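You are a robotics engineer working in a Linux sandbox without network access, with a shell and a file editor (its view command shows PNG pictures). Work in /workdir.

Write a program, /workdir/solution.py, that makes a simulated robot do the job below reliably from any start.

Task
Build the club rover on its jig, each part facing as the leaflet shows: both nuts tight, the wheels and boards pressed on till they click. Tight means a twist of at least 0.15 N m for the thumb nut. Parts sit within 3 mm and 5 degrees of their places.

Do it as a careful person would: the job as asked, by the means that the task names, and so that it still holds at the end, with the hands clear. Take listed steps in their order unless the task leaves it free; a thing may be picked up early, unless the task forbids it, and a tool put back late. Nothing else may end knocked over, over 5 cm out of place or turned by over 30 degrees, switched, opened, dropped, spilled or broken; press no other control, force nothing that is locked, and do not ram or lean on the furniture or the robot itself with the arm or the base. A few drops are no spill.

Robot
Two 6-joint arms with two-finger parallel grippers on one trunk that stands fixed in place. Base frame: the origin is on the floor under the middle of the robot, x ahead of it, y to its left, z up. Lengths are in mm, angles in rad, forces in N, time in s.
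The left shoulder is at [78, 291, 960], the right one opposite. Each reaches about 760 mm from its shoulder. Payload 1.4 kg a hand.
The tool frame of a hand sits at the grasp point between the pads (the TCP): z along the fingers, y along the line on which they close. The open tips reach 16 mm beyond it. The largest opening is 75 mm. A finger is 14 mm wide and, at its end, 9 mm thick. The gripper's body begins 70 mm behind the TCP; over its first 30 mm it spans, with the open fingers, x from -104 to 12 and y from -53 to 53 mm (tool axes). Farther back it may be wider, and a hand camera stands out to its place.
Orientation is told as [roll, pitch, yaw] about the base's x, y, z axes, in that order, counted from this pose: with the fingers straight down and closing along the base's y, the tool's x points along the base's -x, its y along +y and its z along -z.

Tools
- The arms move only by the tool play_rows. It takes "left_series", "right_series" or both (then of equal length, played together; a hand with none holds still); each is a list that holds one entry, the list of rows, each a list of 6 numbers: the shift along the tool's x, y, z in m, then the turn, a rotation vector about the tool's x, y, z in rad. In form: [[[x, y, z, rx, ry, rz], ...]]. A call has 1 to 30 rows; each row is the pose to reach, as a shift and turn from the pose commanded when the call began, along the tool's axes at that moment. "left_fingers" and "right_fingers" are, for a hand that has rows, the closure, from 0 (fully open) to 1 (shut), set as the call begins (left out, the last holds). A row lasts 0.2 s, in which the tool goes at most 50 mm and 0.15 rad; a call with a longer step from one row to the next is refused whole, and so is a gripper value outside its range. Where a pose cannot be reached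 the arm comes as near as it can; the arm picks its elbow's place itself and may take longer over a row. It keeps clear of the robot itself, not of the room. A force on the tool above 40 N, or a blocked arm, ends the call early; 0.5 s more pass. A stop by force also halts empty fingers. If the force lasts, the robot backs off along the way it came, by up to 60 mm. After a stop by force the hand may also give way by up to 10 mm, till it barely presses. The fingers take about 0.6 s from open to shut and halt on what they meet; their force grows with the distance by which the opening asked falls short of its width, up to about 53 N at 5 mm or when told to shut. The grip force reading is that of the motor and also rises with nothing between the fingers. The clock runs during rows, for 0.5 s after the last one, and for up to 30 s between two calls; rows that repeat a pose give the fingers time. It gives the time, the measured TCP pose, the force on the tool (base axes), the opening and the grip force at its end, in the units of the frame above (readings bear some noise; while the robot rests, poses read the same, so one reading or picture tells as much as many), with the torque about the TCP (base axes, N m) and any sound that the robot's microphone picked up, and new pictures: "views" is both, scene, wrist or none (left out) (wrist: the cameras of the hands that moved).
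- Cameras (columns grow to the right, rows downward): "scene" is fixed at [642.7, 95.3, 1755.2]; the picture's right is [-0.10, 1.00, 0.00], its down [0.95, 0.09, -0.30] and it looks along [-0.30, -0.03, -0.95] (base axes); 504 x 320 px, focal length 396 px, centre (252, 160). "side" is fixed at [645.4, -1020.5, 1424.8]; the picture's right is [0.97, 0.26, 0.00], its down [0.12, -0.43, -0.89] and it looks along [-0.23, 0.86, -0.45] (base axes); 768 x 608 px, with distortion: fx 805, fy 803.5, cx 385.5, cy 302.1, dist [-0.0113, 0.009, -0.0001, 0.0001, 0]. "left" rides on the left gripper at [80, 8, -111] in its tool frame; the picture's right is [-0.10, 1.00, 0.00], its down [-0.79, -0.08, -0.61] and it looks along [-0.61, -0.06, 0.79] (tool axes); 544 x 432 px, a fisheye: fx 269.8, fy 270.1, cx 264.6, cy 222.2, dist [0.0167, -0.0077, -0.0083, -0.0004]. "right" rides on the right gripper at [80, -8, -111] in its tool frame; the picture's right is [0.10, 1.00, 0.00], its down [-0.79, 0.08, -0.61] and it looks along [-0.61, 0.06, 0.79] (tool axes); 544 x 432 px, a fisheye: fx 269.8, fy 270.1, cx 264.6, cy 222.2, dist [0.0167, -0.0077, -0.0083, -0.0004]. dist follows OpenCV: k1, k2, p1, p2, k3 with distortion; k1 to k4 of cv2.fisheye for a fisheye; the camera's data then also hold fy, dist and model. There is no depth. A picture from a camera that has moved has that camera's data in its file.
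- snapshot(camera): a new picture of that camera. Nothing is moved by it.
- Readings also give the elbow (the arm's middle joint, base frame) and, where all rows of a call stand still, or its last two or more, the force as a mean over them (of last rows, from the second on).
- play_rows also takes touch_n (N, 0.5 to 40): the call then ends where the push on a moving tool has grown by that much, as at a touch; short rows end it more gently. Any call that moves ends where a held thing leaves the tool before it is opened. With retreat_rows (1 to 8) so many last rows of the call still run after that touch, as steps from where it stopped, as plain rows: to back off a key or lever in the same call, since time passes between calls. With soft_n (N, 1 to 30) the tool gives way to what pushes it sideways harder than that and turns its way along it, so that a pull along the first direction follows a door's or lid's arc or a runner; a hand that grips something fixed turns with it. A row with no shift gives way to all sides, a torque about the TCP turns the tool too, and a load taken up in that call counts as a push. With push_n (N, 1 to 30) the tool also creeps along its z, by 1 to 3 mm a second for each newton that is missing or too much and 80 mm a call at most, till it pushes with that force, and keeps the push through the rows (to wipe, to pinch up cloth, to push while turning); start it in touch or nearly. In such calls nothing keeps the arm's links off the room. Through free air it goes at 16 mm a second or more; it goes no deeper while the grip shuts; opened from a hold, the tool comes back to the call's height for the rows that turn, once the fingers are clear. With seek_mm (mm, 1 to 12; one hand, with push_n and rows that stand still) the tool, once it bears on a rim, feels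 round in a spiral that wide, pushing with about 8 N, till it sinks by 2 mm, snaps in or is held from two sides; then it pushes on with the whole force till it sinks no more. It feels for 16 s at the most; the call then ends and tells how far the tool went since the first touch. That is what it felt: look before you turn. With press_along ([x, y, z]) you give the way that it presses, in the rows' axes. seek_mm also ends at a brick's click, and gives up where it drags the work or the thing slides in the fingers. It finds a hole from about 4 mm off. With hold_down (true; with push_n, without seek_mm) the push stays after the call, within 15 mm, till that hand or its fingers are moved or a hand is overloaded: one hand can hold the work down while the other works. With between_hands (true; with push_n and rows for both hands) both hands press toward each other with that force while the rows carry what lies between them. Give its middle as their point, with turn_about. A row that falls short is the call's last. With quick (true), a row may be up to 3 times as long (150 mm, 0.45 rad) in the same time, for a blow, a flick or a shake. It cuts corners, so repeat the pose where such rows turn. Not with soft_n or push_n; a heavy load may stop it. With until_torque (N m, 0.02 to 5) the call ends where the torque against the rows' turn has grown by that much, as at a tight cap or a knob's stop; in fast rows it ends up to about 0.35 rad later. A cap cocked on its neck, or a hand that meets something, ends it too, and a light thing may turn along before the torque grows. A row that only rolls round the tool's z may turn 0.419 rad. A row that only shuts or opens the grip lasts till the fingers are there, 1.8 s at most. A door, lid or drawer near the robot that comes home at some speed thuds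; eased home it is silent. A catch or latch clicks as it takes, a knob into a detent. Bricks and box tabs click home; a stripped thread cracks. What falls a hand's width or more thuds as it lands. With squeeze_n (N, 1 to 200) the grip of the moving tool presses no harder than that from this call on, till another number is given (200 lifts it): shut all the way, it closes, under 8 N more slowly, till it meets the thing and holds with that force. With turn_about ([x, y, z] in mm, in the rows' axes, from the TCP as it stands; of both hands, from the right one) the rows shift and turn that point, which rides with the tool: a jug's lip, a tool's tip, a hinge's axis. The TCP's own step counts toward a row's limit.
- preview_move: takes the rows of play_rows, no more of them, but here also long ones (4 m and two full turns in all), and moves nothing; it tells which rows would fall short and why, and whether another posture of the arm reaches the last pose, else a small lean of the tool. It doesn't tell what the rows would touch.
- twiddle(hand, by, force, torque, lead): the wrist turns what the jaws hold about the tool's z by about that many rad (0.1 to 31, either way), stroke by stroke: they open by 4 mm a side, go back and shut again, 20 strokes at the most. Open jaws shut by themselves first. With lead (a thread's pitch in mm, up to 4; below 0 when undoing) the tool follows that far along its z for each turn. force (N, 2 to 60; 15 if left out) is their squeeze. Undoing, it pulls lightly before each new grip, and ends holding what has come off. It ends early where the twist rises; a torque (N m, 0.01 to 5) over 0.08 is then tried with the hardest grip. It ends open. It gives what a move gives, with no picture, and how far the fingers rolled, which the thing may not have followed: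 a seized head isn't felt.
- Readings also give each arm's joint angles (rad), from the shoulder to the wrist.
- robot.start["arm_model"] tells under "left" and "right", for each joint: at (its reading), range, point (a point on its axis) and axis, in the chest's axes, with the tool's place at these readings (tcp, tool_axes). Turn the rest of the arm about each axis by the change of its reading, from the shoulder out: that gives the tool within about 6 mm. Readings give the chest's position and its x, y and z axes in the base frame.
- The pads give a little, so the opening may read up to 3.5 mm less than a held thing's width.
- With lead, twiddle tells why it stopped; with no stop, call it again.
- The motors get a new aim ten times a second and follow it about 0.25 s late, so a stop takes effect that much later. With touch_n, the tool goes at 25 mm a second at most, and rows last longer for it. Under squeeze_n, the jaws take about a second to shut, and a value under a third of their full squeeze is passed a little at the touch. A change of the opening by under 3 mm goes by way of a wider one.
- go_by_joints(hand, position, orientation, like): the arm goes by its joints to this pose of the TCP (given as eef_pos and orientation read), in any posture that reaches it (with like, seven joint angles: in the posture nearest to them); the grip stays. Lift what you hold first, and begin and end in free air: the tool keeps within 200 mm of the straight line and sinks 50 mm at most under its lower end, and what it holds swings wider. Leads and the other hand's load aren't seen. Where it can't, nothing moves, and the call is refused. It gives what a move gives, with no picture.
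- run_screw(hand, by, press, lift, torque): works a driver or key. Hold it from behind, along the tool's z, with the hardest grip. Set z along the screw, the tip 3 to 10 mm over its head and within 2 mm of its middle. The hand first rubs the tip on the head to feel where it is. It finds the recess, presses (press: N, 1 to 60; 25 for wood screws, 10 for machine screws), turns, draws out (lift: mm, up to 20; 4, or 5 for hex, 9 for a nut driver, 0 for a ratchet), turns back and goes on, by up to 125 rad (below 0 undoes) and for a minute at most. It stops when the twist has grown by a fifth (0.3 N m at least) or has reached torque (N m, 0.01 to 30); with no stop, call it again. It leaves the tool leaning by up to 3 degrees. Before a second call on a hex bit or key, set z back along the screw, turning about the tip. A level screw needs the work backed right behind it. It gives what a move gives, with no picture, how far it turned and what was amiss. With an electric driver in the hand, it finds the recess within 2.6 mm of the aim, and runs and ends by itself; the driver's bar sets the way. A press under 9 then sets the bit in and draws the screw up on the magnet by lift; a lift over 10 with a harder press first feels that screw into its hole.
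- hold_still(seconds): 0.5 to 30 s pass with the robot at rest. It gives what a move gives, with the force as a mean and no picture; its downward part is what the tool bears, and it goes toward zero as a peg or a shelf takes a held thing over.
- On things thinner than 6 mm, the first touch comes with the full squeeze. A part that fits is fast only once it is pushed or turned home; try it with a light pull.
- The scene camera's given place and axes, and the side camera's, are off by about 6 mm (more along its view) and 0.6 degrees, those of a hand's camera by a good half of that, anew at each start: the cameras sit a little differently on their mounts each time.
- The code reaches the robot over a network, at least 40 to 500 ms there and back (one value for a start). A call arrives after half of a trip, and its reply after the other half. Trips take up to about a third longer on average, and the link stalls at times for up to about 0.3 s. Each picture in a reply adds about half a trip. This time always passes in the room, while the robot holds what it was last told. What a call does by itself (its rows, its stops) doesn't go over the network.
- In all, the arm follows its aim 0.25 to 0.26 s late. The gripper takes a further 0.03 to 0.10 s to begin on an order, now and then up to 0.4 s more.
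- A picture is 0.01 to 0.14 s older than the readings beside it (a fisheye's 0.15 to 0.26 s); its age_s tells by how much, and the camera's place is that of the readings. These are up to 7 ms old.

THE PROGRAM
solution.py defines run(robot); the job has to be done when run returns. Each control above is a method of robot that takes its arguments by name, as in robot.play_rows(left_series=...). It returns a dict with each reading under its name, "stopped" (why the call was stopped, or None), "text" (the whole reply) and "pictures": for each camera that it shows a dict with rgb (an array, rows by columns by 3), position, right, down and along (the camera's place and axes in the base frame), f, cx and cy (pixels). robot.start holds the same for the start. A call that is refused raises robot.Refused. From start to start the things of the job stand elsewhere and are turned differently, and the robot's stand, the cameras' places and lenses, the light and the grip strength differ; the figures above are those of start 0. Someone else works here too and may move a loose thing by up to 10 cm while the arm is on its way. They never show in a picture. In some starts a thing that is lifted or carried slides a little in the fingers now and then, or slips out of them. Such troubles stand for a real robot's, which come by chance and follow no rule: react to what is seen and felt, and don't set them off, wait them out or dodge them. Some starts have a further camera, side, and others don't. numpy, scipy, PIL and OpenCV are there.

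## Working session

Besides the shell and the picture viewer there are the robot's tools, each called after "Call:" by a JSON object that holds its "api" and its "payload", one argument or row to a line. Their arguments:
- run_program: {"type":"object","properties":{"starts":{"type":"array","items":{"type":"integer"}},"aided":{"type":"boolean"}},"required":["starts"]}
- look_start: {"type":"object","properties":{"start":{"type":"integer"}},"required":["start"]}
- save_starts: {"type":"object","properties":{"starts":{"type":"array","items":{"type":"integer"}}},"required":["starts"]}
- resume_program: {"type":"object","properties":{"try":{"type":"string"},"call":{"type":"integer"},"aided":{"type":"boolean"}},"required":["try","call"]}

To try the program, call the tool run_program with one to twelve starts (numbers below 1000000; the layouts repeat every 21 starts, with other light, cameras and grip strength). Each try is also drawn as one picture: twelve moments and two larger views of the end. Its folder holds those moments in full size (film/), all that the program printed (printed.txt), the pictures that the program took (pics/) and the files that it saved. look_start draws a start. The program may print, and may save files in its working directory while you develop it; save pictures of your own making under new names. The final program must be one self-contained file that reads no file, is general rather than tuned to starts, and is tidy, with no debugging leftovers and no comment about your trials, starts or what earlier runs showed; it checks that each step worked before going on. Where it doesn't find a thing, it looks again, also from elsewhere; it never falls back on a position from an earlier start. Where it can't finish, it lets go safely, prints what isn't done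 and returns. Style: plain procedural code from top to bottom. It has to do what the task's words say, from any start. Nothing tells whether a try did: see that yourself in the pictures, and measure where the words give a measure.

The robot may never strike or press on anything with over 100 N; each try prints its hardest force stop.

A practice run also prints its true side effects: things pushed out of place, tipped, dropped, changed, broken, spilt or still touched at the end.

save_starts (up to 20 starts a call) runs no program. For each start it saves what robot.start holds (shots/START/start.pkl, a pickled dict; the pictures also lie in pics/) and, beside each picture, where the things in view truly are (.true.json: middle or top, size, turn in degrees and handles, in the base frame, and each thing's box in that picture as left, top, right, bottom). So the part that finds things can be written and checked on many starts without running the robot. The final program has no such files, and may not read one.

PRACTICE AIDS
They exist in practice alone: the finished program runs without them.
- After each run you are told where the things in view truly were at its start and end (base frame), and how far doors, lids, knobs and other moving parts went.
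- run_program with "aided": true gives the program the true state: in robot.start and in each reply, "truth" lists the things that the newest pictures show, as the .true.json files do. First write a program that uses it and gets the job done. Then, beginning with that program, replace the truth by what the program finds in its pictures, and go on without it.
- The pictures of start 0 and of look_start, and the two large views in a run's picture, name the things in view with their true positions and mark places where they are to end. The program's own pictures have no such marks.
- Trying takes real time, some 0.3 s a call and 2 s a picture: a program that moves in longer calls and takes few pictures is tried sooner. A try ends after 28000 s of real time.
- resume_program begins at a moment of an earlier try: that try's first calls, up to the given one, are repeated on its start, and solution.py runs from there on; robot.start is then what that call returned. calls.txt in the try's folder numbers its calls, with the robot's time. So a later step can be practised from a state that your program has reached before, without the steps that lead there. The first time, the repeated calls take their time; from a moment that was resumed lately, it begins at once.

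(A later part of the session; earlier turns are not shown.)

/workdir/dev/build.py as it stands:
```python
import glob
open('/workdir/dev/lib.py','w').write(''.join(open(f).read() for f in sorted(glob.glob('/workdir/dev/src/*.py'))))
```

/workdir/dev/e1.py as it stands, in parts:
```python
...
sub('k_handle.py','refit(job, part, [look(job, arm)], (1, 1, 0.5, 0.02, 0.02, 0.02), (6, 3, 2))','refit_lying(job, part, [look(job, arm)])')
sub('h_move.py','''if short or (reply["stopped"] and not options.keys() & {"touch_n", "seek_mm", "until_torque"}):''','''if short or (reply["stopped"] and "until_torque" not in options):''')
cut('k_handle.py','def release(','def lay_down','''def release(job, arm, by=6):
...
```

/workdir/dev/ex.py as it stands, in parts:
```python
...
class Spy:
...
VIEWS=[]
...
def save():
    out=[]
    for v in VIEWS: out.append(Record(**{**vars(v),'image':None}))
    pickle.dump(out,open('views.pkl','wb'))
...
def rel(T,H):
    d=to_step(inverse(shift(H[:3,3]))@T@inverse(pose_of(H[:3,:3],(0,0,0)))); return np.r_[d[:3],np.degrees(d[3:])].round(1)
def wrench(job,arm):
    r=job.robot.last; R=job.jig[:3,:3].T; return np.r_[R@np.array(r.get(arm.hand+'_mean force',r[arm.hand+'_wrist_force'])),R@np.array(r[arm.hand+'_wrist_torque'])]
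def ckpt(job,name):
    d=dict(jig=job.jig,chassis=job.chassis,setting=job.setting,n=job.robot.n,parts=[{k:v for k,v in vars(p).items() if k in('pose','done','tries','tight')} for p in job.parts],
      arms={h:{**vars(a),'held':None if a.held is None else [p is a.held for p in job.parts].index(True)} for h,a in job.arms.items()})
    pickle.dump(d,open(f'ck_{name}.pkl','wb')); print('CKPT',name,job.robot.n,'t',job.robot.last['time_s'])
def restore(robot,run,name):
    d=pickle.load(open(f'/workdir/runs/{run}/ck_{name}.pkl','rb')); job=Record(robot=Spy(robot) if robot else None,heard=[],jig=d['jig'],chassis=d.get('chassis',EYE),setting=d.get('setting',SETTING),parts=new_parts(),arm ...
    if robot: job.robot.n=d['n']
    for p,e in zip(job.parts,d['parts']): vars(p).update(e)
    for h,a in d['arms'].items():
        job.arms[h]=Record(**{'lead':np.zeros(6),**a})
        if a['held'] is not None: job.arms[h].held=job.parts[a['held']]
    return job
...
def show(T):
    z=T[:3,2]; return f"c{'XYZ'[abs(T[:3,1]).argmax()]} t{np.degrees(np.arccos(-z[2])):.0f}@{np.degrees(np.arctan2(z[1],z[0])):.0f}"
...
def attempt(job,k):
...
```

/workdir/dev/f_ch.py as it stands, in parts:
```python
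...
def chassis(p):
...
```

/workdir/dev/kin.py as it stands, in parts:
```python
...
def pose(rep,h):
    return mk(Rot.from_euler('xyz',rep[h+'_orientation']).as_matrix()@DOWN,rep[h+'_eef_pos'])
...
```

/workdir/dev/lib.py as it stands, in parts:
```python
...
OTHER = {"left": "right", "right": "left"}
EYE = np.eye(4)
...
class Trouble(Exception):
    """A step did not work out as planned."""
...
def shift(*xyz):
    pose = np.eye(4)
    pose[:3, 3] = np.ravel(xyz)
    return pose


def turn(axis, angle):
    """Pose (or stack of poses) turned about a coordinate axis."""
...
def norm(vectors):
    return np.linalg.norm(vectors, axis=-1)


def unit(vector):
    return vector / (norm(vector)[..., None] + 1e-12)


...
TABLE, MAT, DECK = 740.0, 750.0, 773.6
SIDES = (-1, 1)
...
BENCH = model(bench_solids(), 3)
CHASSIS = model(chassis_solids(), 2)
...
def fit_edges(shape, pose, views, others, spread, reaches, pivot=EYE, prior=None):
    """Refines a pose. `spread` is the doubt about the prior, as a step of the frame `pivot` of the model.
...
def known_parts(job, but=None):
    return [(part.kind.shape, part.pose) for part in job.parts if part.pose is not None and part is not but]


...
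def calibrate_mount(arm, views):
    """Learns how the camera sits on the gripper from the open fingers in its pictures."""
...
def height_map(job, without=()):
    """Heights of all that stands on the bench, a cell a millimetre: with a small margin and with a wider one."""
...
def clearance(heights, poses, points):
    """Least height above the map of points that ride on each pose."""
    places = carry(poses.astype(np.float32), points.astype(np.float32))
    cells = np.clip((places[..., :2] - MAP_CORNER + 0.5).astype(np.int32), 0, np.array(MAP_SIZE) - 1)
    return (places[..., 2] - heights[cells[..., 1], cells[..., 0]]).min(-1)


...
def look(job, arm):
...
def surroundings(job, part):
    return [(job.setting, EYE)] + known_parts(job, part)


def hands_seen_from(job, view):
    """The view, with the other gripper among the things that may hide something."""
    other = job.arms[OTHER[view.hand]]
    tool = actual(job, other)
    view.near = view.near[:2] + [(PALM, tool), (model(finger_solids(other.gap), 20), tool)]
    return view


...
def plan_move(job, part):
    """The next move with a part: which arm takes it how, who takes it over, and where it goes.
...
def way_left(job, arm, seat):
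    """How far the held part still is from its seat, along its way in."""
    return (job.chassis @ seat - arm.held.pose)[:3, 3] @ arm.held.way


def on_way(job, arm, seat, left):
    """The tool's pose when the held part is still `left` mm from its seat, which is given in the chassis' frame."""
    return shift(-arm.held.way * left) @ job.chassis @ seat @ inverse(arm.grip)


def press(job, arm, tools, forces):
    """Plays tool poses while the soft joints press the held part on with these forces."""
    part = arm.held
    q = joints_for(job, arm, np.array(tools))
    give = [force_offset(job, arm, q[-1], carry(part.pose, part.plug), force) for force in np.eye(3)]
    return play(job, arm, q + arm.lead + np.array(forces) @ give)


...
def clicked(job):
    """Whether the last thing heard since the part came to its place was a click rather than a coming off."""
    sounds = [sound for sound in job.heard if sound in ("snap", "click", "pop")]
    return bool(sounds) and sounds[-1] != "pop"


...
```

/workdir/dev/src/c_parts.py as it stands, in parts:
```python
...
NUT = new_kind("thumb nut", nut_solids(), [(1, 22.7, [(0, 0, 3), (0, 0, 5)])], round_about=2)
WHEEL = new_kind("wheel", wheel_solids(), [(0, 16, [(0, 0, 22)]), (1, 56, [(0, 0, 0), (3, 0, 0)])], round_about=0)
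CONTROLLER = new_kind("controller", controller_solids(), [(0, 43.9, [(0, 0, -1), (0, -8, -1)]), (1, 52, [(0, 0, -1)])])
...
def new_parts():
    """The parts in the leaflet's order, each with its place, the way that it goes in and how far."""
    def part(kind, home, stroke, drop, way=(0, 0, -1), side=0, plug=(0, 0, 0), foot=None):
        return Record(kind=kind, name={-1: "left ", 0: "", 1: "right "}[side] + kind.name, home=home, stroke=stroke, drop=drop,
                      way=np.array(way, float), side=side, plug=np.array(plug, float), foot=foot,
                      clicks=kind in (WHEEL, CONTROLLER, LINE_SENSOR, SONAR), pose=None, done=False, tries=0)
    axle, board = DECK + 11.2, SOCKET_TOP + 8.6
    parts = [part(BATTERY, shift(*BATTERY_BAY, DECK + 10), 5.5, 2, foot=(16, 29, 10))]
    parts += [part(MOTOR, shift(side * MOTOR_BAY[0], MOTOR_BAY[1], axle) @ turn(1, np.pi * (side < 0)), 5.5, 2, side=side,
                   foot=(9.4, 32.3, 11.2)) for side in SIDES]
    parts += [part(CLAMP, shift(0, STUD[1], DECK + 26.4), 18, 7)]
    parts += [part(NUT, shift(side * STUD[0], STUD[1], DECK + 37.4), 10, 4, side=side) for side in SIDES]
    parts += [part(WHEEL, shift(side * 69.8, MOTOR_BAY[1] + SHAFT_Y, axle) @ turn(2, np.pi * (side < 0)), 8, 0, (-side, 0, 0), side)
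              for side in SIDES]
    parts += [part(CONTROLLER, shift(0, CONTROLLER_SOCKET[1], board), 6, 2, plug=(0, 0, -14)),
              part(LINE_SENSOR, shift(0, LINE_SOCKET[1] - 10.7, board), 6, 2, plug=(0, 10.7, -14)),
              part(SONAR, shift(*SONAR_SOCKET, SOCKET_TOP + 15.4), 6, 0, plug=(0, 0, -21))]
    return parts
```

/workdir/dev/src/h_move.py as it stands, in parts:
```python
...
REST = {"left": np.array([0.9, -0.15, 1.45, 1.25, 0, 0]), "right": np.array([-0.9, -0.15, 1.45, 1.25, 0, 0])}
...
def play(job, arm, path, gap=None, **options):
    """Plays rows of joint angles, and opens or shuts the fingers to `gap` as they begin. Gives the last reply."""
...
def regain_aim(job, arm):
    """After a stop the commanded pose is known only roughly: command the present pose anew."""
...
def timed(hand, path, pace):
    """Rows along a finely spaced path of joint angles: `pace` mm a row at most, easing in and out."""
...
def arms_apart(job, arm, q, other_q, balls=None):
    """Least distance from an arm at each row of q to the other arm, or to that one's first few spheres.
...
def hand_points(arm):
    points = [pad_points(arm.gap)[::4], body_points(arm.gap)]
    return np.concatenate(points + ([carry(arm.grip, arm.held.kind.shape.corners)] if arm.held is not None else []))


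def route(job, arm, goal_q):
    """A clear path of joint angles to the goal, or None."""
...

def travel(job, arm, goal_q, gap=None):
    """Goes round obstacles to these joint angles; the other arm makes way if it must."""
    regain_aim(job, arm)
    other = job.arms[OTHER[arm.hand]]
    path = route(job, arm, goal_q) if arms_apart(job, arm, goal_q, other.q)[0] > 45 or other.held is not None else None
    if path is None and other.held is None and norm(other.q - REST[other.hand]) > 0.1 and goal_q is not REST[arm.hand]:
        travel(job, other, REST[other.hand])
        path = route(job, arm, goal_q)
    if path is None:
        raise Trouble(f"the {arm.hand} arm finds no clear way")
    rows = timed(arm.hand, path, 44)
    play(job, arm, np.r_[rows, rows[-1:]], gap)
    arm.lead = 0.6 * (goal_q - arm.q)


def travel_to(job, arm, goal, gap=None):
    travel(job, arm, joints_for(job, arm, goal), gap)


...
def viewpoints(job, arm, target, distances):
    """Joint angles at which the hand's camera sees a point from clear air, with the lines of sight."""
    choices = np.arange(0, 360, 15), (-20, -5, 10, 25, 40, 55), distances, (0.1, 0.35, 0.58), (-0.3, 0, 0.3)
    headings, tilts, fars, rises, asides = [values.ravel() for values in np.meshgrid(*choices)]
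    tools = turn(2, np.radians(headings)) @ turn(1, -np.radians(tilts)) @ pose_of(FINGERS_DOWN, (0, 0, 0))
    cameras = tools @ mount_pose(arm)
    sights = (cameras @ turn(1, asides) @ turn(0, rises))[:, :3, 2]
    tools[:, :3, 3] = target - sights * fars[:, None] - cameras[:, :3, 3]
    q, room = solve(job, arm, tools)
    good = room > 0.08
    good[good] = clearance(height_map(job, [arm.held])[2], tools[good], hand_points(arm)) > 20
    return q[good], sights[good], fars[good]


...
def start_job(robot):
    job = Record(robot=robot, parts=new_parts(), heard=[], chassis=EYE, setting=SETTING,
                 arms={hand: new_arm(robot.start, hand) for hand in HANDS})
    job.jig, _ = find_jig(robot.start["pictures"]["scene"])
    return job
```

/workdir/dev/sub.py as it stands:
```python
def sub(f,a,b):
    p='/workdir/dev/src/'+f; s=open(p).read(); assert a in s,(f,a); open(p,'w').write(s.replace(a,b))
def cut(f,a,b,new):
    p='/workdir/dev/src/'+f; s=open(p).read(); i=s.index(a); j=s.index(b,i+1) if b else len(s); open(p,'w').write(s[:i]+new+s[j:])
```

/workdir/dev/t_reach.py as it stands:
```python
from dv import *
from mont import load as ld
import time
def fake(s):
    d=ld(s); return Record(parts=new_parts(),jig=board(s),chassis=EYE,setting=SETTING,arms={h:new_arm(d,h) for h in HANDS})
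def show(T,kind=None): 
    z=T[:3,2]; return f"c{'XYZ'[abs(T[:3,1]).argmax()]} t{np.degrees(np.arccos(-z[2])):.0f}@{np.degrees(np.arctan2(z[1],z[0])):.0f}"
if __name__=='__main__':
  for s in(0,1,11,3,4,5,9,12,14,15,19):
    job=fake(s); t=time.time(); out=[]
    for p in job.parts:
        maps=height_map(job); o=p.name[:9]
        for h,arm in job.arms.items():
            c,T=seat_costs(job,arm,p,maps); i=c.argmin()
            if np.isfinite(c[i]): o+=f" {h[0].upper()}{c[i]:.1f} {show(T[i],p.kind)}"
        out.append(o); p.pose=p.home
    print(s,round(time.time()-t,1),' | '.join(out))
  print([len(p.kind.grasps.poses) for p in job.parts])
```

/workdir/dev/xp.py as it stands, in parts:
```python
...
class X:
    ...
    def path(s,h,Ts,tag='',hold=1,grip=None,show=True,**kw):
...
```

Call:
{"api": "run_program", "payload": {
  "starts": [10,4],
  "aided": true
}}

```text
start 10: the program ran to its end; ended at 531 s after 233 calls; force stops 0; side effects: rv bar is still touched; rv wheel l is still touched; picture: runs/030_start10/film.png
truly, at the start (base frame, mm): battery holder middle [569.0, 304.0, 760.0], turned 42.0 degrees; gear motor middle [451.0, 136.0, 761.0], turned 83.0 degrees; gear motor middle [450.0, -177.0, 761.0], turned 96.0 degrees; motor clamp middle [446.0, 240.0, 762.0], turned -90.0 degrees; thumb nut middle [388.0, 189.0, 757.0], turned -32.0 degrees; thumb nut middle [549.0, 93.0, 757.0], turned -81.0 degrees; drive wheel middle [590.0, 140.0, 778.0], turned 180.0 degrees; drive wheel middle [590.0, -180.0, 778.0], turned 0.0 degrees; controller board middle [669.0, -209.0, 756.0], turned 155.0 degrees; line sensor middle [374.0, -274.0, 762.0], turned 4.0 degrees; sonar module middle [496.0, -361.0, 758.0],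 turned -55.0 degrees; rover chassis middle [525.0, -20.0, 787.0], turned -90.0 degrees; green work board middle [516.0, -20.0, 757.0], turned -90.0 degrees; yellow banana plug middle [620.0, 464.0, 746.0], turned 91.0 degrees; black banana plug middle [620.0, 488.0, 746.0], turned 112.0 degrees; yellow banana plug middle [620.0, 424.0, 746.0], turned -95.0 degrees
truly, at the end (base frame, mm): battery holder middle [573.0, -22.0, 784.0], turned 90.0 degrees; gear motor middle [572.0, 31.0, 785.0], turned -52.0 degrees; gear motor middle [571.0, -75.0, 785.0], turned 109.0 degrees; motor clamp middle [581.0, -21.0, 800.0], turned -91.0 degrees; thumb nut middle [425.0, 97.0, 757.0], turned -38.0 degrees; thumb nut middle [581.0, -49.0, 811.0], turned -111.0 degrees; drive wheel middle [587.0, 59.0, 786.0], turned -170.0 degrees; drive wheel middle [589.0, -181.0, 778.0], turned 0.0 degrees; controller board middle [669.0, -209.0, 756.0], turned 156.0 degrees; line sensor middle [373.0, -274.0, 762.0], turned 4.0 degrees; sonar module middle [496.0, -362.0, 758.0], turned -55.0 degrees; rover chassis middle [525.0, -21.0, 787.0], turned -91.0 degrees; green work board middle [516.0, -21.0, 757.0], turned -90.0 degrees; rover leaflet middle [811.0, -20.0, 873.0], turned -90.0 degrees; red banana plug middle [620.0, 360.0, 746.0], turned 94.0 degrees; red banana plug middle [620.0, 400.0, 746.0], turned 117.0 degrees
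 310 0.6 [-0.8  0.2 -0.5] grip 0.61 134 [-0.8 -0.   1.3 -0.2 -0.5  0. ]
  hover [-0.2 -0.8  2.5 -0.3  0.1 -0. ]  [-0.8 -1.7  5.1]  [-2.4 -0.5  5.6]  [ 0.2 -2.3  6.2]  [-2.8 -0.4  5.9]  [ 0.  -2.4  3.8]  [-1.6  0.   3.9]  [ 0.1 -1.8  1.7]  True
  push 2.0 [ 0.  -1.8  0.4  0.3  0.1  0.2] [ -7.9 -10.   -1.4] []
 END 0.61 [ 0.1 -0.3  4.2 -1.8  1.7  2.6] chassis [ 0.2 -0.4  0.1  0.2  0.   0.1] []
## tighten right cY t50@180 132 t 272.3
 [126 0.13 g21.2 z0.2] [126 0.09 g21.5 z-0.7] [126 0.06 g21.9 z-0.0] [126 0.10 g21.2 z0.5] [126 0.13 g21.3 z-0.7] [126 0.14 g21.5 z0.5] [126 0.07 g21.9 z0.7] [126 0.10 g21.5 z-0.1] [126 0.04 g21.3 z1.7] [126 0.10 g21.2 z-0.2] [126 0.13 g21.4 z-0.3] [126 0.08 g21.8 z0.0] [126 0.10 g21.9 z-0.7] [126 0.08 g21.3 z0.4] >> 190 ['stopped in row 3 (right hand): the torque grew by the amount asked; the commanded pose is now the measured one']  [7 -0.09 g21.2 z-4.3 STOP] [126 -0.11 g21.5 z1.1] [126 0.19 g21.7 z2.1] [126 0.09 g21.5 z-0.2] >> 205 ['stopped in row 6 (right hand): the torque grew by the amount asked; the commanded pose is now the measured one']  [37 -0.07 g21.1 z1.3 STOP] >> 208 ['stopped in row 2 (right hand): the torque grew by the amount asked; the commanded pose is now the measured one']  [0 -0.02 g21.6 z-3.9 STOP] TIGHT 6.1 0.51 [-0.1  0.5 -0.6 -0.2 -0.1  0. ] t 494.9
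CKPT 6 211 t 494.9
## left wheel left 16 cX t40@89 cX t55@90 1.6 t 494.9
 refit 0.72 [-0.3 -0.8  0.3  0.4  0.7  0.1] close [ 0.9 -0.1 -1. ] gap 15.8 16
 grip 0.57 87 [-1.3  0.5 -0.1 -0.2  0.3  1.4]
 watch 310 0.3 [-0.8  0.5 -0.3] grip 0.61 130 [-0.2 -0.   0.9  0.3  0.3  0.4]
  hover [-11.5  -1.2  -2.8  -0.4   0.2   0.2]  [-4.7 -0.   2.1]  True
  push 2 [-4.1 -1.1  2.3 -0.1  0.2  0.5] [-5.4 -3.  -0.9] []
  push 4 [-2.9 -1.   3.2 -0.  -0.1  0.5] [-2.6  3.8 -1.2] []
  push 6 [-1.4 -1.3  3.4  0.1 -0.4  0.5] [-1.3  9.5 -1.9] []
  push 9 [ 1.2 -1.4  4.   0.1 -0.7  0.2] [-14.1  -7.2  -0.4] []
  push 13 [ 3.6 -1.9  4.3  0.1 -0.8 -0.3] [-18.2  -8.1  -0.8] []
 >> 233 ['left hand out of reach, approached as far as the arm can: row 3 (row 3: the arm would meet the other arm; short by 16.0 mm and 0.052 rad)', 'stops so far: 1', 'stopped in row 3 (left hand): the arm was blocked; the commanded pose is now the measured one'] TROUBLE the left arm was stopped: stopped in row 3 (left hand): the arm was blocked; the commanded pose is now the measured one
END the left arm was stopped: stopped in row 3 (left hand): the arm was blocked; the commanded pose is now the measured one

start 4: the program ran to its end; ended at 699 s after 315 calls; force stops 0; side effects: rv motor l is still touched; rv wheel l is still touched; picture: runs/030_start4/film.png
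truly, at the start (base frame, mm): battery holder middle [513.0, 68.0, 760.0], turned -48.0 degrees; gear motor middle [486.0, 132.0, 761.0], turned 36.0 degrees; gear motor middle [264.0, -90.0, 761.0], turned 53.0 degrees; motor clamp middle [556.0, 208.0, 762.0], turned -135.0 degrees; thumb nut middle [448.0, 239.0, 747.0], turned 104.0 degrees; thumb nut middle [576.0, -70.0, 757.0], turned 77.0 degrees; drive wheel middle [587.0, 36.0, 778.0], turned 135.0 degrees; drive wheel middle [360.0, -191.0, 778.0], turned -45.0 degrees; controller board middle [538.0, -112.0, 762.0], turned 59.0 degrees; line sensor middle [194.0, -252.0, 762.0], turned -17.0 degrees; sonar module middle [287.0, 17.0, 758.0], turned -113.0 degrees; knurled nut middle [194.0, -399.0, 757.0], turned 135.0 degrees; class computer middle [213.0, -552.0, 777.0], turned -45.0 degrees; repair board middle [280.0, -570.0, 745.0], turned -45.0 degrees; rover chassis middle [428.0, -32.0, 787.0], turned -135.0 degrees; air duct middle [406.0, -618.0, 757.0], turned -45.0 degrees
truly, at the end (base frame, mm): battery holder middle [461.0, -66.0, 784.0], turned -135.0 degrees; gear motor middle [497.0, -29.0, 785.0], turned -134.0 degrees; gear motor middle [422.0, -103.0, 785.0], turned 62.0 degrees; motor clamp middle [466.0, -72.0, 800.0], turned 46.0 degrees; thumb nut middle [486.0, -53.0, 811.0], turned 82.0 degrees; thumb nut middle [447.0, -91.0, 811.0], turned 111.0 degrees; drive wheel middle [524.0, -31.0, 785.0], turned -44.0 degrees; drive wheel middle [360.0, -190.0, 778.0], turned -45.0 degrees; controller board middle [538.0, -112.0, 762.0], turned 59.0 degrees; line sensor middle [193.0, -252.0, 762.0], turned -17.0 degrees; sonar module middle [287.0, 18.0, 758.0], turned -113.0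 degrees; rover chassis middle [427.0, -32.0, 787.0], turned -136.0 degrees; green work board middle [421.0, -25.0, 757.0], turned -135.0 degrees; rover leaflet middle [566.0, -304.0, 873.0], turned -138.0 degrees; red banana plug middle [764.0, 170.0, 746.0], turned 49.0 degrees; red banana plug middle [792.0, 198.0, 746.0], turned 72.0 degrees
 pose is now the measured one']  [8 -0.14 g21.7 z-0.3 STOP] TIGHT 6.1 0.58 [-0.3  0.  -1.   0.1 -0.1  0.1] t 446.4
CKPT 5 208 t 446.4
## right thumb nut right 22.7 cX t27@120 cY t30@180 2.0 t 446.4
 refit 0.76 [ 1.9 -2.   1.9  2.2  1.2 -0. ] close [ 1.1  0.6 -3.7] gap 21.4 22.7
 grip 0.58 53 [ 0.7  0.   1.6 -0.   2.8 -0.1]
 watch 310 0.1 [ 0.8  0.4 -0.3] grip 0.5 153 [-1.6  0.5  1.3 -0.1 -3.3 -0.1]
  hover [ 0.6 -0.3  7.9  0.  -0.1  0.2]  [ 1.3 -0.2 -0. ]  True
  push 2.0 [ 1.1 -0.5 -0.1 -0.  -0.2  0.4] [-0.1 -0.4  3.5] []
 END 0.62 [ 0.6 -0.3  4.2  1.4  1.1 -0.3] chassis [ 0.3 -0.2  0.2  0.   0.  -0.2] []
## tighten right cY t5@-151 144 t 482.4
 [138 0.04 g21.7 z-0.8] [138 0.08 g21.0 z-0.2] [138 0.08 g21.7 z-1.9] [138 0.05 g21.4 z0.7] [138 0.09 g21.5 z-1.0] [138 0.09 g21.3 z1.2] [138 0.05 g21.4 z-1.1] [138 0.05 g21.6 z1.1] [138 0.08 g21.1 z-0.4] [138 0.05 g21.8 z-0.8] [138 0.07 g21.4 z0.1] [138 0.05 g21.3 z-0.1] [138 0.01 g21.2 z-1.0] [138 0.04 g21.2 z-0.9] [138 0.11 g21.8 z-0.5] >> 286 ['stopped in row 18 (right hand): the torque grew by the amount asked; the commanded pose is now the measured one']  [123 -0.05 g21.3 z0.5 STOP] >> 289 ['stopped in row 3 (right hand): the torque grew by the amount asked; the commanded pose is now the measured one']  [8 -0.10 g21.2 z-0.6 STOP] TIGHT 6.1 0.65 [-0.5  0.2 -0.7 -0.1 -0.1 -0. ] t 659.7
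CKPT 6 292 t 659.7
## left wheel left 16 cX t46@90 cX t30@90 2.1 t 659.7
 refit 0.6 [ 0.  -1.8 -0.  -0.2  0.6 -0.2] close [-1.4  0.5 -1.4] gap 15.1 16
 grip 0.63 79 [-1.9 -0.6 -0.3  0.8 -0.7 -0.7]
 watch 310 0.1 [-0.8 -0.2 -0.5] grip 0.67 209 [-0.9  0.6  1.   0.2 -0.8  0. ]
  hover [-11.5   0.2  -0.5   0.3   0.1  -0.3]  [-0.5  1.  -0.8]  True
  push 2 [ 2.4  1.8 -0.8  0.4  0.1 -0.2] [-1.9  3.4  1.3] []
  push 4 [ 4.4  1.7 -0.9  0.3 -0.3 -0.1] [ -0.5 -12.2  -0.1] []
  push 6 [ 5.7  2.  -0.6  0.3 -0.4 -0.2] [-4.4 -4.1 -0. ] []
  push 9 [ 7.9  2.3  0.1  0.4 -0.7 -0.3] [-10.    9.8   1.2] []
  push 13 [10.7  2.3 -0.2 -0.1 -1.  -0.5] [-10.9   1.6   0.7] []
 >> 315 ['left hand out of reach, approached as far as the arm can: row 2 (row 2: the arm would meet the other arm; short by 8.0 mm and 0.017 rad)'] TROUBLE the left arm was stopped: left hand out of reach, approached as far as the arm can: row 2 (row 2: the arm would meet the other arm; short by 8.0 mm and 0.017 rad)
END the left arm was stopped: left hand out of reach, approached as far as the arm can: row 2 (row 2: the arm would meet the other arm; short by 8.0 mm and 0.017 rad)
```

```bash
cd /workdir; for s in 10 4; do sed -e "s/>> [0-9]* \['stopped in row[^]]*\]//g" runs/030_start$s/printed.txt | awk '/## right thumb/{exit} {print}' | cut -c1-420; done
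```

```text
CKPT 0 18 t 37.0
## battery holder left 32.0 cY t45@42 cX t45@90 2.8 t 37.0
 refit 0.62 [ 0.6  1.  -0.4  0.1  0.  -0.3] close [ 1.  -0.4  0.2] gap 30.7 32.0
 grip 0.5 92 [ 0.4 -0.1 -1.   0.1 -0.1  0.1]
 watch 310 0.3 [-0.9  0.2 -0.3] grip 0.44 203 [-0.4 -0.1  1.  -0.1  0.5 -0.1]
  hover [ 1 -1] [ 0.1  1.4 -0.3] level [ 1.1 -1.7 -0.4] end [-0.5 -1.  -1.1  0.4  0.7  0.4] True
  push 2.0 [-0.6 -0.7 -1.5  0.3  0.3  0.2] [0.3 0.2 2.8] []
 END 0.55 [ 0.  -1.3  0.3  0.3  0.6 -0.7] chassis [ 0.1 -0.   0.1  0.1 -0.1 -0. ] []
CKPT 1 40 t 85.9
## left motor left 18.8 cX t30@89 cX t30@90 2.4 t 85.9
 refit 0.62 [ 0.  -1.1  0.2  0.3  0.1  0.9] close [ 0.3 -0.3  0.9] gap 17.6 18.8
 grip 0.53 135 [ 0.4 -0.2  0.6 -0.2  0.1  0.4]
 watch 310 0.1 [-1.  -0.  -0.3] grip 0.52 296 [ 0.3  0.2  0.8 -0.1  0.1  0.1]
  hover [-1  1] [ 0.7 -0.9 -2.9] level [-2.1 -0.8 -1.2] end [-0.7 -1.  -2.4 -0.4 -0.5 -0.2] True
  push 2.0 [-0.6 -1.6 -2.6 -0.5 -0.5 -0.1] [0.2 1.4 1. ] []
 END 0.56 [-0.1 -0.  -1.   0.4  1.3  0.5] chassis [-0.  -0.1  0.1  0.2 -0.1  0.3] []
CKPT 2 62 t 122.0
## right motor right 18.8 cX t19@92 cX t20@90 2.3 t 122.0
 refit 0.48 [-0.1 -1.5 -0.5  0.9 -0.4 -0.4] close [-0.2  0.9 -1.1] gap 17.7 18.8
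 grip 0.46 127 [-1.4 -0.2  2.5  0.3 -0.3  0.7]
 watch 310 0.1 [ 0.9 -0.1 -0.3] grip 0.48 287 [ 0.7 -0.2 -0.7  0.   0.2  0.1]
  hover [1 1] [ 0.   0.7 -1.2] level [ 1.2  0.3 -3. ] end [ 0.5  0.2 -2.6 -0.6  0.2  0.3] True
  push 2.0 [ 0.4 -0.2 -3.1 -0.5  0.   0. ] [-0.6  1.6  2. ] []
 END 0.52 [-0.3  0.6 -1.4  0.5 -3.1  0.5] chassis [-0.1 -0.1  0.1  0.2  0.   0.5] []
CKPT 3 84 t 164.8
## clamp right 22 cY t50@179 cY t50@-180 3.2 t 164.8
 refit 0.41 [ 0.3 -0.2  0.2 -0.5  0.   0. ] close [-1.1  0.1  0.5] gap 20.6 22
 grip 0.54 23 [-0.5  0.1  0.3  0.1 -0.6  0.1]
 watch 220 0.3 [ 0.3  0.3 -0.9] grip 0.56 93 [-0.6 -0.1  0.2 -0.2  0.3 -0.2]
  hover [ 0.   0.2 12.7  0.  -0.2 -0.1]  [2.8 0.1 3.9]  True
  push 2.0 [ 2.9 -0.5 -6.8 -0.4 -0.7  0. ] [-1.2  4.1  0.8] []
 END 0.51 [ 0.5  0.4 -1.1 -0.6  0.2 -0.2] chassis [ 0.2 -0.2  0.   0.2  0.   0.1] []
CKPT 4 104 t 204.6
## left thumb nut left 22.7 cY t33@-1 cX t35@60 2.0 t 204.6
 refit 0.0 [ 0.2 -0.4  1.1 -0.  -2.  -0. ] close [ 0.6 -1.1 -0.9] gap 0.0 22.7
TROUBLE the left thumb nut is not between the fingers
CKPT 5 112 t 222.7

CKPT 0 18 t 34.0
## battery holder left 32.0 cY t30@175 cX t30@90 2.6 t 34.0
 refit 0.52 [-0.1 -0.   1.2 -1.3 -0.1 -0.1] close [-1.1 -0.7 -1.5] gap 30.8 32.0
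 grip 0.53 224 [-0.5 -0.1 -0.1  0.4 -0.2  0.2]
 watch 310 0.0 [-0.7 -0.4 -0.5] grip 0.49 433 [-1.1  0.6  1.2  0.1  0.1  0. ]
  hover [-1 -1] [ 1.2 -3.  -4.3] level [-2.3 -0.8  2.6] end [-0.8 -0.7  0.5  0.4 -0.9 -0.1] True
  push 2.0 [-0.1 -0.4  1.5  0.4 -1.  -0.2] [-0.7  1.6  1.5] []
 END 0.56 [-0.2  0.3 -0.4  0.3  0.2 -0. ] chassis [-0.1 -0.2  0.1  0.  -0.   0. ] []
CKPT 1 42 t 79.3
## left motor left 18.8 cX t14@92 cX t15@90 2.2 t 79.3
 refit 0.61 [ 0.2 -1.   0.5  1.2 -0.2 -0.5] close [-0.9 -0.1  0.6] gap 17.8 18.8
 grip 0.5 127 [-1.2 -0.8 -0.3  0.2 -2.1  1.4]
 watch 370 0.1 [-0.7 -0.4 -0.5] grip 0.52 300 [-0.4  0.3  2.   0.2  2.1  0.6]
  hover [-1  1] [-1.   0.7  0.9] level [ 0.3  0.2 -3.4] end [ 1.6  0.  -3.4 -0.2 -0.6 -0. ] True
  push 2.0 [ 1.6 -0.4 -3.5 -0.3 -0.6 -0.1] [-1.3  4.9  2.9] []
 END 0.53 [-0.1 -0.2 -1.2  1.4  1.3  1.1] chassis [ 0.1 -0.2  0.1 -0.   0.  -0.1] []
CKPT 2 62 t 108.8
## right motor right 18.8 cX t4@91 cX t0@-90 6.0 t 108.8
 refit 0.57 [ 0.1 -1.2  1.6 -4.3 -0.2  1.5] close [-0.9  0.3  0.5] gap 17.5 18.8
 grip 0.53 103 [-2.2  0.1  1.4  0.7 -5.3 -0.4]
 LAID 0.52 [-0.7 -1.1 -1.  -7.3  0.6 -0.7]
## right motor right 18.8 cX t3@100 cX t10@-90 1.7 t 141.9
 refit 0.58 [ 0.7 -1.3  1.   7.3 -0.6  0.9] close [ 1.  -0.2 -0.6] gap 17.6 18.8
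 grip 0.49 172 [ 1.   0.3 -0.1 -0.2  2.6  0.5]
 watch 370 0.1 [ 0.8  0.4 -0.3] grip 0.52 381 [-2.8 -1.1  0.9 -1.  -1.7 -0.2]
  hover [1 1] [ 0.   0.1 -0.6] level [ 3.   1.2 -1.9] end [ 2.1  0.9 -2.3 -0.8  0.9  0. ] True
  push 2.0 [ 1.8  0.1 -1.7 -0.8  0.7 -0. ] [-1.1  0.9 -0.1] []
 END 0.55 [ 1.2 -0.5 -1.7  0.4 -2.4 -0.1] chassis [ 0.2 -0.5  0.1 -0.1  0.  -0.4] []
CKPT 3 99 t 184.1
## clamp left 22 cY t5@-165 cY t9@57 3.0 t 184.1
 refit 0.57 [ 0.4  0.3  0.3  0.9 -0.  -0. ] close [-0.7 -0.3 -0.3] gap 20.7 22
 grip 0.63 66 [-0.2 -0.  -0.1 -0.1 -0.2  0. ]
 watch 310 0.0 [-0.9 -0.2 -0.3] grip 0.53 165 [ 0.7  1.7  0.5 -0.8 -0.3 -0.1]
  hover [ 0.4  0.6 13.4 -0.  -0.1  0.1]  [ 0.6 -0.4  2.3]  True
  push 2.0 [ 1.2 -0.1 -2.6 -0.  -0.1 -0.3] [  0.4 -12.4  -0.1] []
 END 0.57 [ 0.5 -0.9 -0.6  0.5 -0.6  0.3] chassis [ 0.2 -0.6  0.1  0.  -0.  -0.2] []
CKPT 4 124 t 231.2
## left thumb nut left 22.7 cX t16@92 cX t20@90 2.0 t 231.2
 refit 0.71 [ 1.7  0.5  2.2  4.3 -2.  -1.2] close [-0.4 -0.8  0.6] gap 21.5 22.7
 grip 0.72 84 [-1.2 -0.3 -0.1  0.2  1.5 -0. ]
 watch 310 0.5 [-0.8 -0.2 -0.5] grip 0.55 136 [-1.   0.5  1.4 -0.   0.3 -0.1]
  hover [ 0.5  0.6 12.1  0.2 -0.1  0. ]  [-0.1 -2.4  6.2]  [ 0.  -2.   6.2]  [ 1.2 -1.2  5.8]  [-1.9  0.2  4.8]  [1.1 0.2 0.4]  True
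  push 2.0 [-0.5 -0.3 -0.3  0.2 -0.   0.1] [ 0.9 -5.7 -0.9] []
 END 0.62 [-0.1  0.   4.3  0.9 -1.8 -0.5] chassis [ 0.1 -0.6  0.1  0.1 -0.   0. ] []
## tighten right cY t15@-138 144 t 268.2
 [138 0.08 g21.8 z-1.3] [138 0.07 g21.7 z-0.5] [138 0.08 g21.4 z-0.3] [138 0.08 g21.4 z0.6] [138 0.07 g21.0 z-0.8] [138 0.10 g21.2 z-1.3] [138 0.12 g21.5 z-2.9] [138 0.09 g21.0 z-2.4] [138 0.22 g21.7 z-3.1] [138 0.06 g20.9 z0.8] [138 0.11 g21.7 z-2.6] [138 0.09 g21.4 z-0.7] [138 0.08 g21.3 z0.2] [138 0.03 g21.7 z-3.3] [138 0.08 g21.2 z-0.1]   [115 -0.06 g21.5 z-0.1 STOP]   [8 -0.14 g21.7 z-0.3 STOP] TIGHT 6.1 0.58 [-
CKPT 5 208 t 446.4
```

```bash
cd /workdir/dev; export OMP_NUM_THREADS=1 OPENBLAS_NUM_THREADS=1; cat > e2.py <<'E'
from sub import *
sub('c_parts.py','[(0, 16, [(0, 0, 22)]), (1, 56, [(0, 0, 0), (3, 0, 0)])]','[(1, 56, [(0, 0, 0), (3, 0, 0)])]')
E
python3 e2.py; python3 build.py; cat > t2.py <<'E'
from ex import *
from t_reach import fake
import time
for s in (0,1,2,3,4,5,9,12,14,15,19):
    job=fake(s)
    for p in job.parts: p.pose=None
    for p in job.parts[:6]: p.pose=p.home
    for p in job.parts[6:8]: p.pose=shift(p.side*160.8,65,778)@turn(2,np.pi*(p.side<0))
    for p in job.parts[6:8]:
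        t=time.time(); m=plan_move(job,p); print(s,p.name,m.arm.hand,round(m.cost,1),m.final,show(m.start@m.grasp),show(m.goal@m.grasp),m.grasp[:3,3].round(0),round(time.time()-t,1))
E
python3 t2.py; cd ..; cat > solution.py <<'E'
import sys; sys.path.insert(0,'/workdir/dev')
from ex import *
def push_home(job,arm,seat):
    part=arm.held; o=job.arms[OTHER[arm.hand]]; ckpt(job,'w')
    for force in (2,3,4,5,6.5,8,10,12):
        if clicked(job): break
        aside = (part.pose - job.chassis @ seat)[:3, 3] * (part.way == 0)
        goal = shift(0.7 * aside) @ on_way(job, arm, seat, min(way_left(job,arm,seat),0))
        press(job, arm, [goal] * 3, np.outer((0.8, 0.9, 1), force * part.way))
        print("  push", force, rel(part.pose, job.chassis @ seat), wrench(job, arm)[:3].round(1), job.heard)
        v=hands_seen_from(job,look(job,o)); c=fit_edges(CHASSIS, job.chassis, [v], [(BENCH, EYE)] + known_parts(job), (2,2,1,.02,.02,.02), (6,3,2), shift(0, 0, DECK))
        f=fit_edges(WHEEL.shape,job.chassis@seat,[v],surroundings(job,part),(3,1,1,.01,.03,.03),(8,4,2)); print('    seen',rel(c.pose@shift(0,0,DECK),shift(0,0,DECK)),rel(f.pose,job.chassis@seat),round(f.score,2))
lib.push_home=push_home
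def run(robot):
  try:
    job=restore(robot,'030_start4','6')
    attempt(job,6)
  except Trouble as e: print('END',e)
  finally: save()
E
```

```text
0 left wheel left 1.1 True cY t20@-0 cY t25@-35 [1. 0. 4.] 0.9
0 right wheel left 1.8 True cY t30@-0 cY t41@-41 [-4.  0. -7.] 0.2
1 left wheel left 0.4 True cY t5@180 cY t5@180 [-0.  0. -4.] 0.4
1 right wheel right 1.9 True cY t45@180 cY t45@180 [3. 0. 3.] 0.3
2 left wheel left 2.1 True cY t18@56 cY t18@56 [  5.   0. -12.] 0.3
2 right wheel right 1.9 True cY t15@90 cY t15@90 [3. 0. 8.] 0.3Traceback (most recent call last):
  File "/workdir/dev/t2.py", line 10, in <module>
    t=time.time(); m=plan_move(job,p); print(s,p.name,m.arm.hand,round(m.cost,1),m.final,show(m.start@m.grasp),show(m.goal@m.grasp),m.grasp[:3,3].round(0),round(time.time()-t,1))
                     ~~~~~~~~~^^^^^^^
  File "/workdir/dev/lib.py", line 1329, in plan_move
    raise Trouble(f"no grasp leads from where the {part.name} lies to its place")
lib.Trouble: no grasp leads from where the left wheel lies to its place
```

Call:
{"api": "resume_program", "payload": {
  "try": "030_start4",
  "call": 292
}}

```text
start 4: the program ran to its end; ended at 723 s after 25 calls; force stops 0; side effects: none; picture: runs/031_start4/film.png
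truly, at the start (base frame, mm): battery holder middle [513.0, 68.0, 760.0], turned -48.0 degrees; gear motor middle [486.0, 132.0, 761.0], turned 36.0 degrees; gear motor middle [264.0, -90.0, 761.0], turned 53.0 degrees; motor clamp middle [556.0, 208.0, 762.0], turned -135.0 degrees; thumb nut middle [448.0, 239.0, 747.0], turned 104.0 degrees; thumb nut middle [576.0, -70.0, 757.0], turned 77.0 degrees; drive wheel middle [587.0, 36.0, 778.0], turned 135.0 degrees; drive wheel middle [360.0, -191.0, 778.0], turned -45.0 degrees; controller board middle [538.0, -112.0, 762.0], turned 59.0 degrees; line sensor middle [194.0, -252.0, 762.0], turned -17.0 degrees; sonar module middle [287.0, 17.0, 758.0], turned -113.0 degrees; knurled nut middle [194.0, -399.0, 757.0], turned 135.0 degrees; class computer middle [213.0, -552.0, 777.0], turned -45.0 degrees; repair board middle [280.0, -570.0, 745.0], turned -45.0 degrees; rover chassis middle [428.0, -32.0, 787.0], turned -135.0 degrees; air duct middle [406.0, -618.0, 757.0], turned -45.0 degrees
truly, at the end (base frame, mm): battery holder middle [461.0, -66.0, 784.0], turned -135.0 degrees; gear motor middle [498.0, -28.0, 785.0], turned 44.0 degrees; gear motor middle [423.0, -103.0, 785.0], turned 99.0 degrees; motor clamp middle [466.0, -72.0, 800.0], turned 44.0 degrees; thumb nut middle [491.0, -99.0, 757.0], turned -100.0 degrees; thumb nut middle [448.0, -91.0, 811.0], turned 112.0 degrees; drive wheel middle [524.0, -31.0, 785.0], turned 119.0 degrees; drive wheel middle [360.0, -190.0, 778.0], turned -45.0 degrees; controller board middle [540.0, -115.0, 762.0], turned 61.0 degrees; line sensor middle [193.0, -252.0, 762.0], turned -17.0 degrees; sonar module middle [287.0, 18.0, 758.0], turned -113.0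 degrees; rover chassis middle [428.0, -32.0, 787.0], turned -135.0 degrees; green work board middle [421.0, -25.0, 757.0], turned -135.0 degrees; rover leaflet middle [566.0, -304.0, 873.0], turned -138.0 degrees; red banana plug middle [764.0, 170.0, 746.0], turned 49.0 degrees; red banana plug middle [792.0, 198.0, 746.0], turned 72.0 degrees
## left wheel left 56 cY t22@134 cY t21@136 2.5 t 684.8
 refit 0.78 [-0.   0.4 -0.8  0.1 -1.  -0.4] close [-0.5 -1.2 -1.7] gap 53.3 56
 grip 0.6 161 [-0.7 -0.2 -0.9  0.3  1.5 -0.1]
 watch 310 0.3 [-0.7 -0.4 -0.5] grip 0.62 324 [ 0.3  0.   0.3  0.  -0.1 -0.4]
  hover [-10.5   0.3   0.3   0.1  -0.3  -0. ]  [1.  1.1 0.2]  True
CKPT w 310 t 717.0
 >> 311 ['heard: snap']   push 2 [ 3.5  1.3  0.2  0.  -0.3 -0.3] [-3.7  5.9  1.2] ['snap']
    seen [ 4.6  1.4 -0.4  2.  -0.4  0.6] [ 0.7  0.2 -1.  -0.1 -0.6  1.4] 0.67
 END 0.72 [ 1.3  1.4 -0.9  0.4 -3.8  0.3] chassis [ 0.4 -0.3  0.2  0.  -0.  -0.3] ['snap']
CKPT 7 317 t 722.7
```

```bash
cd /workdir/dev; export OMP_NUM_THREADS=1 OPENBLAS_NUM_THREADS=1
cat > e2.py <<'E'
from sub import *
sub('c_parts.py','[(1, 56, [(0, 0, 0), (3, 0, 0)])]','[(1, 56, [(0, 0, 0), (3, 0, 0)]), (0, 16, [(0, 0, 24)])]')
sub('c_parts.py','side * 69.8','side * 69.0')
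sub('h_move.py','''    good[good] = clearance(height_map(job, [arm.held])[2], tools[good], hand_points(arm)) > 20
''','''    good[good] = clearance(np.maximum(height_map(job, [arm.held])[2], MAT + 45), tools[good], hand_points(arm)) > 20
''')
open('/workdir/dev/src/i_search.py','w').write('''

# ---------------------------------------------------------------- searching the bench

SURVEY_SPOTS = ((60, 0), (130, -110), (290, -90), (300, 70), (140, 110))


def view_of(job, arm, target, distances, earlier=()):
    """A picture of a point, if possible from another side than the earlier ones. None if the arm can't get one."""
    q, sights, fars = viewpoints(job, arm, target, distances)
    cost = fars / 200 + sights[:, 2] + 0.3 * norm(q - arm.q)
    for view in earlier:
        cost += 4 * np.maximum(sights @ unit(target - view.pose[:3, 3]) - 0.7, 0)
    for index in np.argsort(cost)[:40:4]:
        if way_to(job, arm, q[index]) is not None:
            travel(job, arm, q[index])
            return hands_seen_from(job, look(job, arm))
    return None


def survey(job):
    """Pictures of the whole bench: each hand takes those of its own half."""
    views = []
    for arm, side in zip(job.arms.values(), SIDES):
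        rest(job, job.arms[OTHER[arm.hand]])
        views += [view_of(job, arm, np.array([side * x, y, MAT + 10]), (260, 300, 350, 420, 500)) for x, y in SURVEY_SPOTS]
    return [view for view in views if view is not None and view.sure]
''')
cut('h_move.py','def travel(','def travel_to','''def way_to(job, arm, goal_q):
    """A clear path to these joint angles, or None. The other arm makes way if it must."""
    regain_aim(job, arm)
    other = job.arms[OTHER[arm.hand]]
    path = route(job, arm, goal_q) if arms_apart(job, arm, goal_q, other.q)[0] > 45 or other.held is not None else None
    if path is None and other.held is None and goal_q is not REST[arm.hand] and rest(job, other):
        path = route(job, arm, goal_q)
    return path


def travel(job, arm, goal_q, gap=None):
    path = way_to(job, arm, goal_q)
    if path is None:
        raise Trouble(f"the {arm.hand} arm finds no clear way")
    rows = timed(arm.hand, path, 44)
    play(job, arm, np.r_[rows, rows[-1:]], gap)
    arm.lead = 0.6 * (goal_q - arm.q)


def rest(job, arm):
    """Takes an arm out of the way. Tells whether it had to move."""
    away = norm(arm.q - REST[arm.hand]) > 0.1
    if away:
        travel(job, arm, REST[arm.hand])
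    return away


''')
E
python3 e2.py; grep -n "rest" src/*.py | grep -v "def rest\|rests\|resting" | head -20; python3 build.py; cd ..; cat > solution.py <<'E'
import sys; sys.path.insert(0,'/workdir/dev')
from ex import *
def run(robot):
  try:
    job=start_job(Spy(robot)); vs=survey(job)
    print([round(v.score,2) for v in VIEWS],[calibrate_mount(a,[v for v in vs if v.hand==h]) for h,a in job.arms.items()]); ckpt(job,'0')
  except Trouble as e: print('END',e)
  finally: save()
E
```

```text
src/a_geom.py:113:    """Joint angles for tool poses, and the room left to the nearest limit (negative: out of reach)."""
src/c_parts.py:132:        if rest.tipping > 1 and all(((other.pose @ turns)[:, 2, :3] @ rest.pose[2, :3]).max() < 0.985 for other in kept):
src/c_parts.py:133:            kept.append(rest)
src/h_move.py:179:    if path is None and other.held is None and goal_q is not REST[arm.hand] and rest(job, other):
src/i_find.py:28:        ups = (rest.pose @ kind.turns)[:, 2, :3]
src/i_search.py:25:        rest(job, job.arms[OTHER[arm.hand]])
src/j_plan.py:48:            if rest.tipping > 9:
src/j_plan.py:49:                round_on_top = part.kind.round_about is not None and abs(rest.pose[2, part.kind.round_about]) > 0.9
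src/j_plan.py:51:                    yield shift(*spot, MAT) @ turn(2, np.radians(yaw)) @ rest.pose, 3 + 12 / rest.tipping
```

```bash
cd /workdir/dev; sed -i 's/def rest(job/def park(job/; s/ rest(job, / park(job, /' src/h_move.py src/i_search.py; python3 build.py; grep -n "park" src/*.py
```

```text
src/h_move.py:179:    if path is None and other.held is None and goal_q is not REST[arm.hand] and park(job, other):
src/h_move.py:193:def park(job, arm):
src/i_search.py:25:        park(job, job.arms[OTHER[arm.hand]])
```

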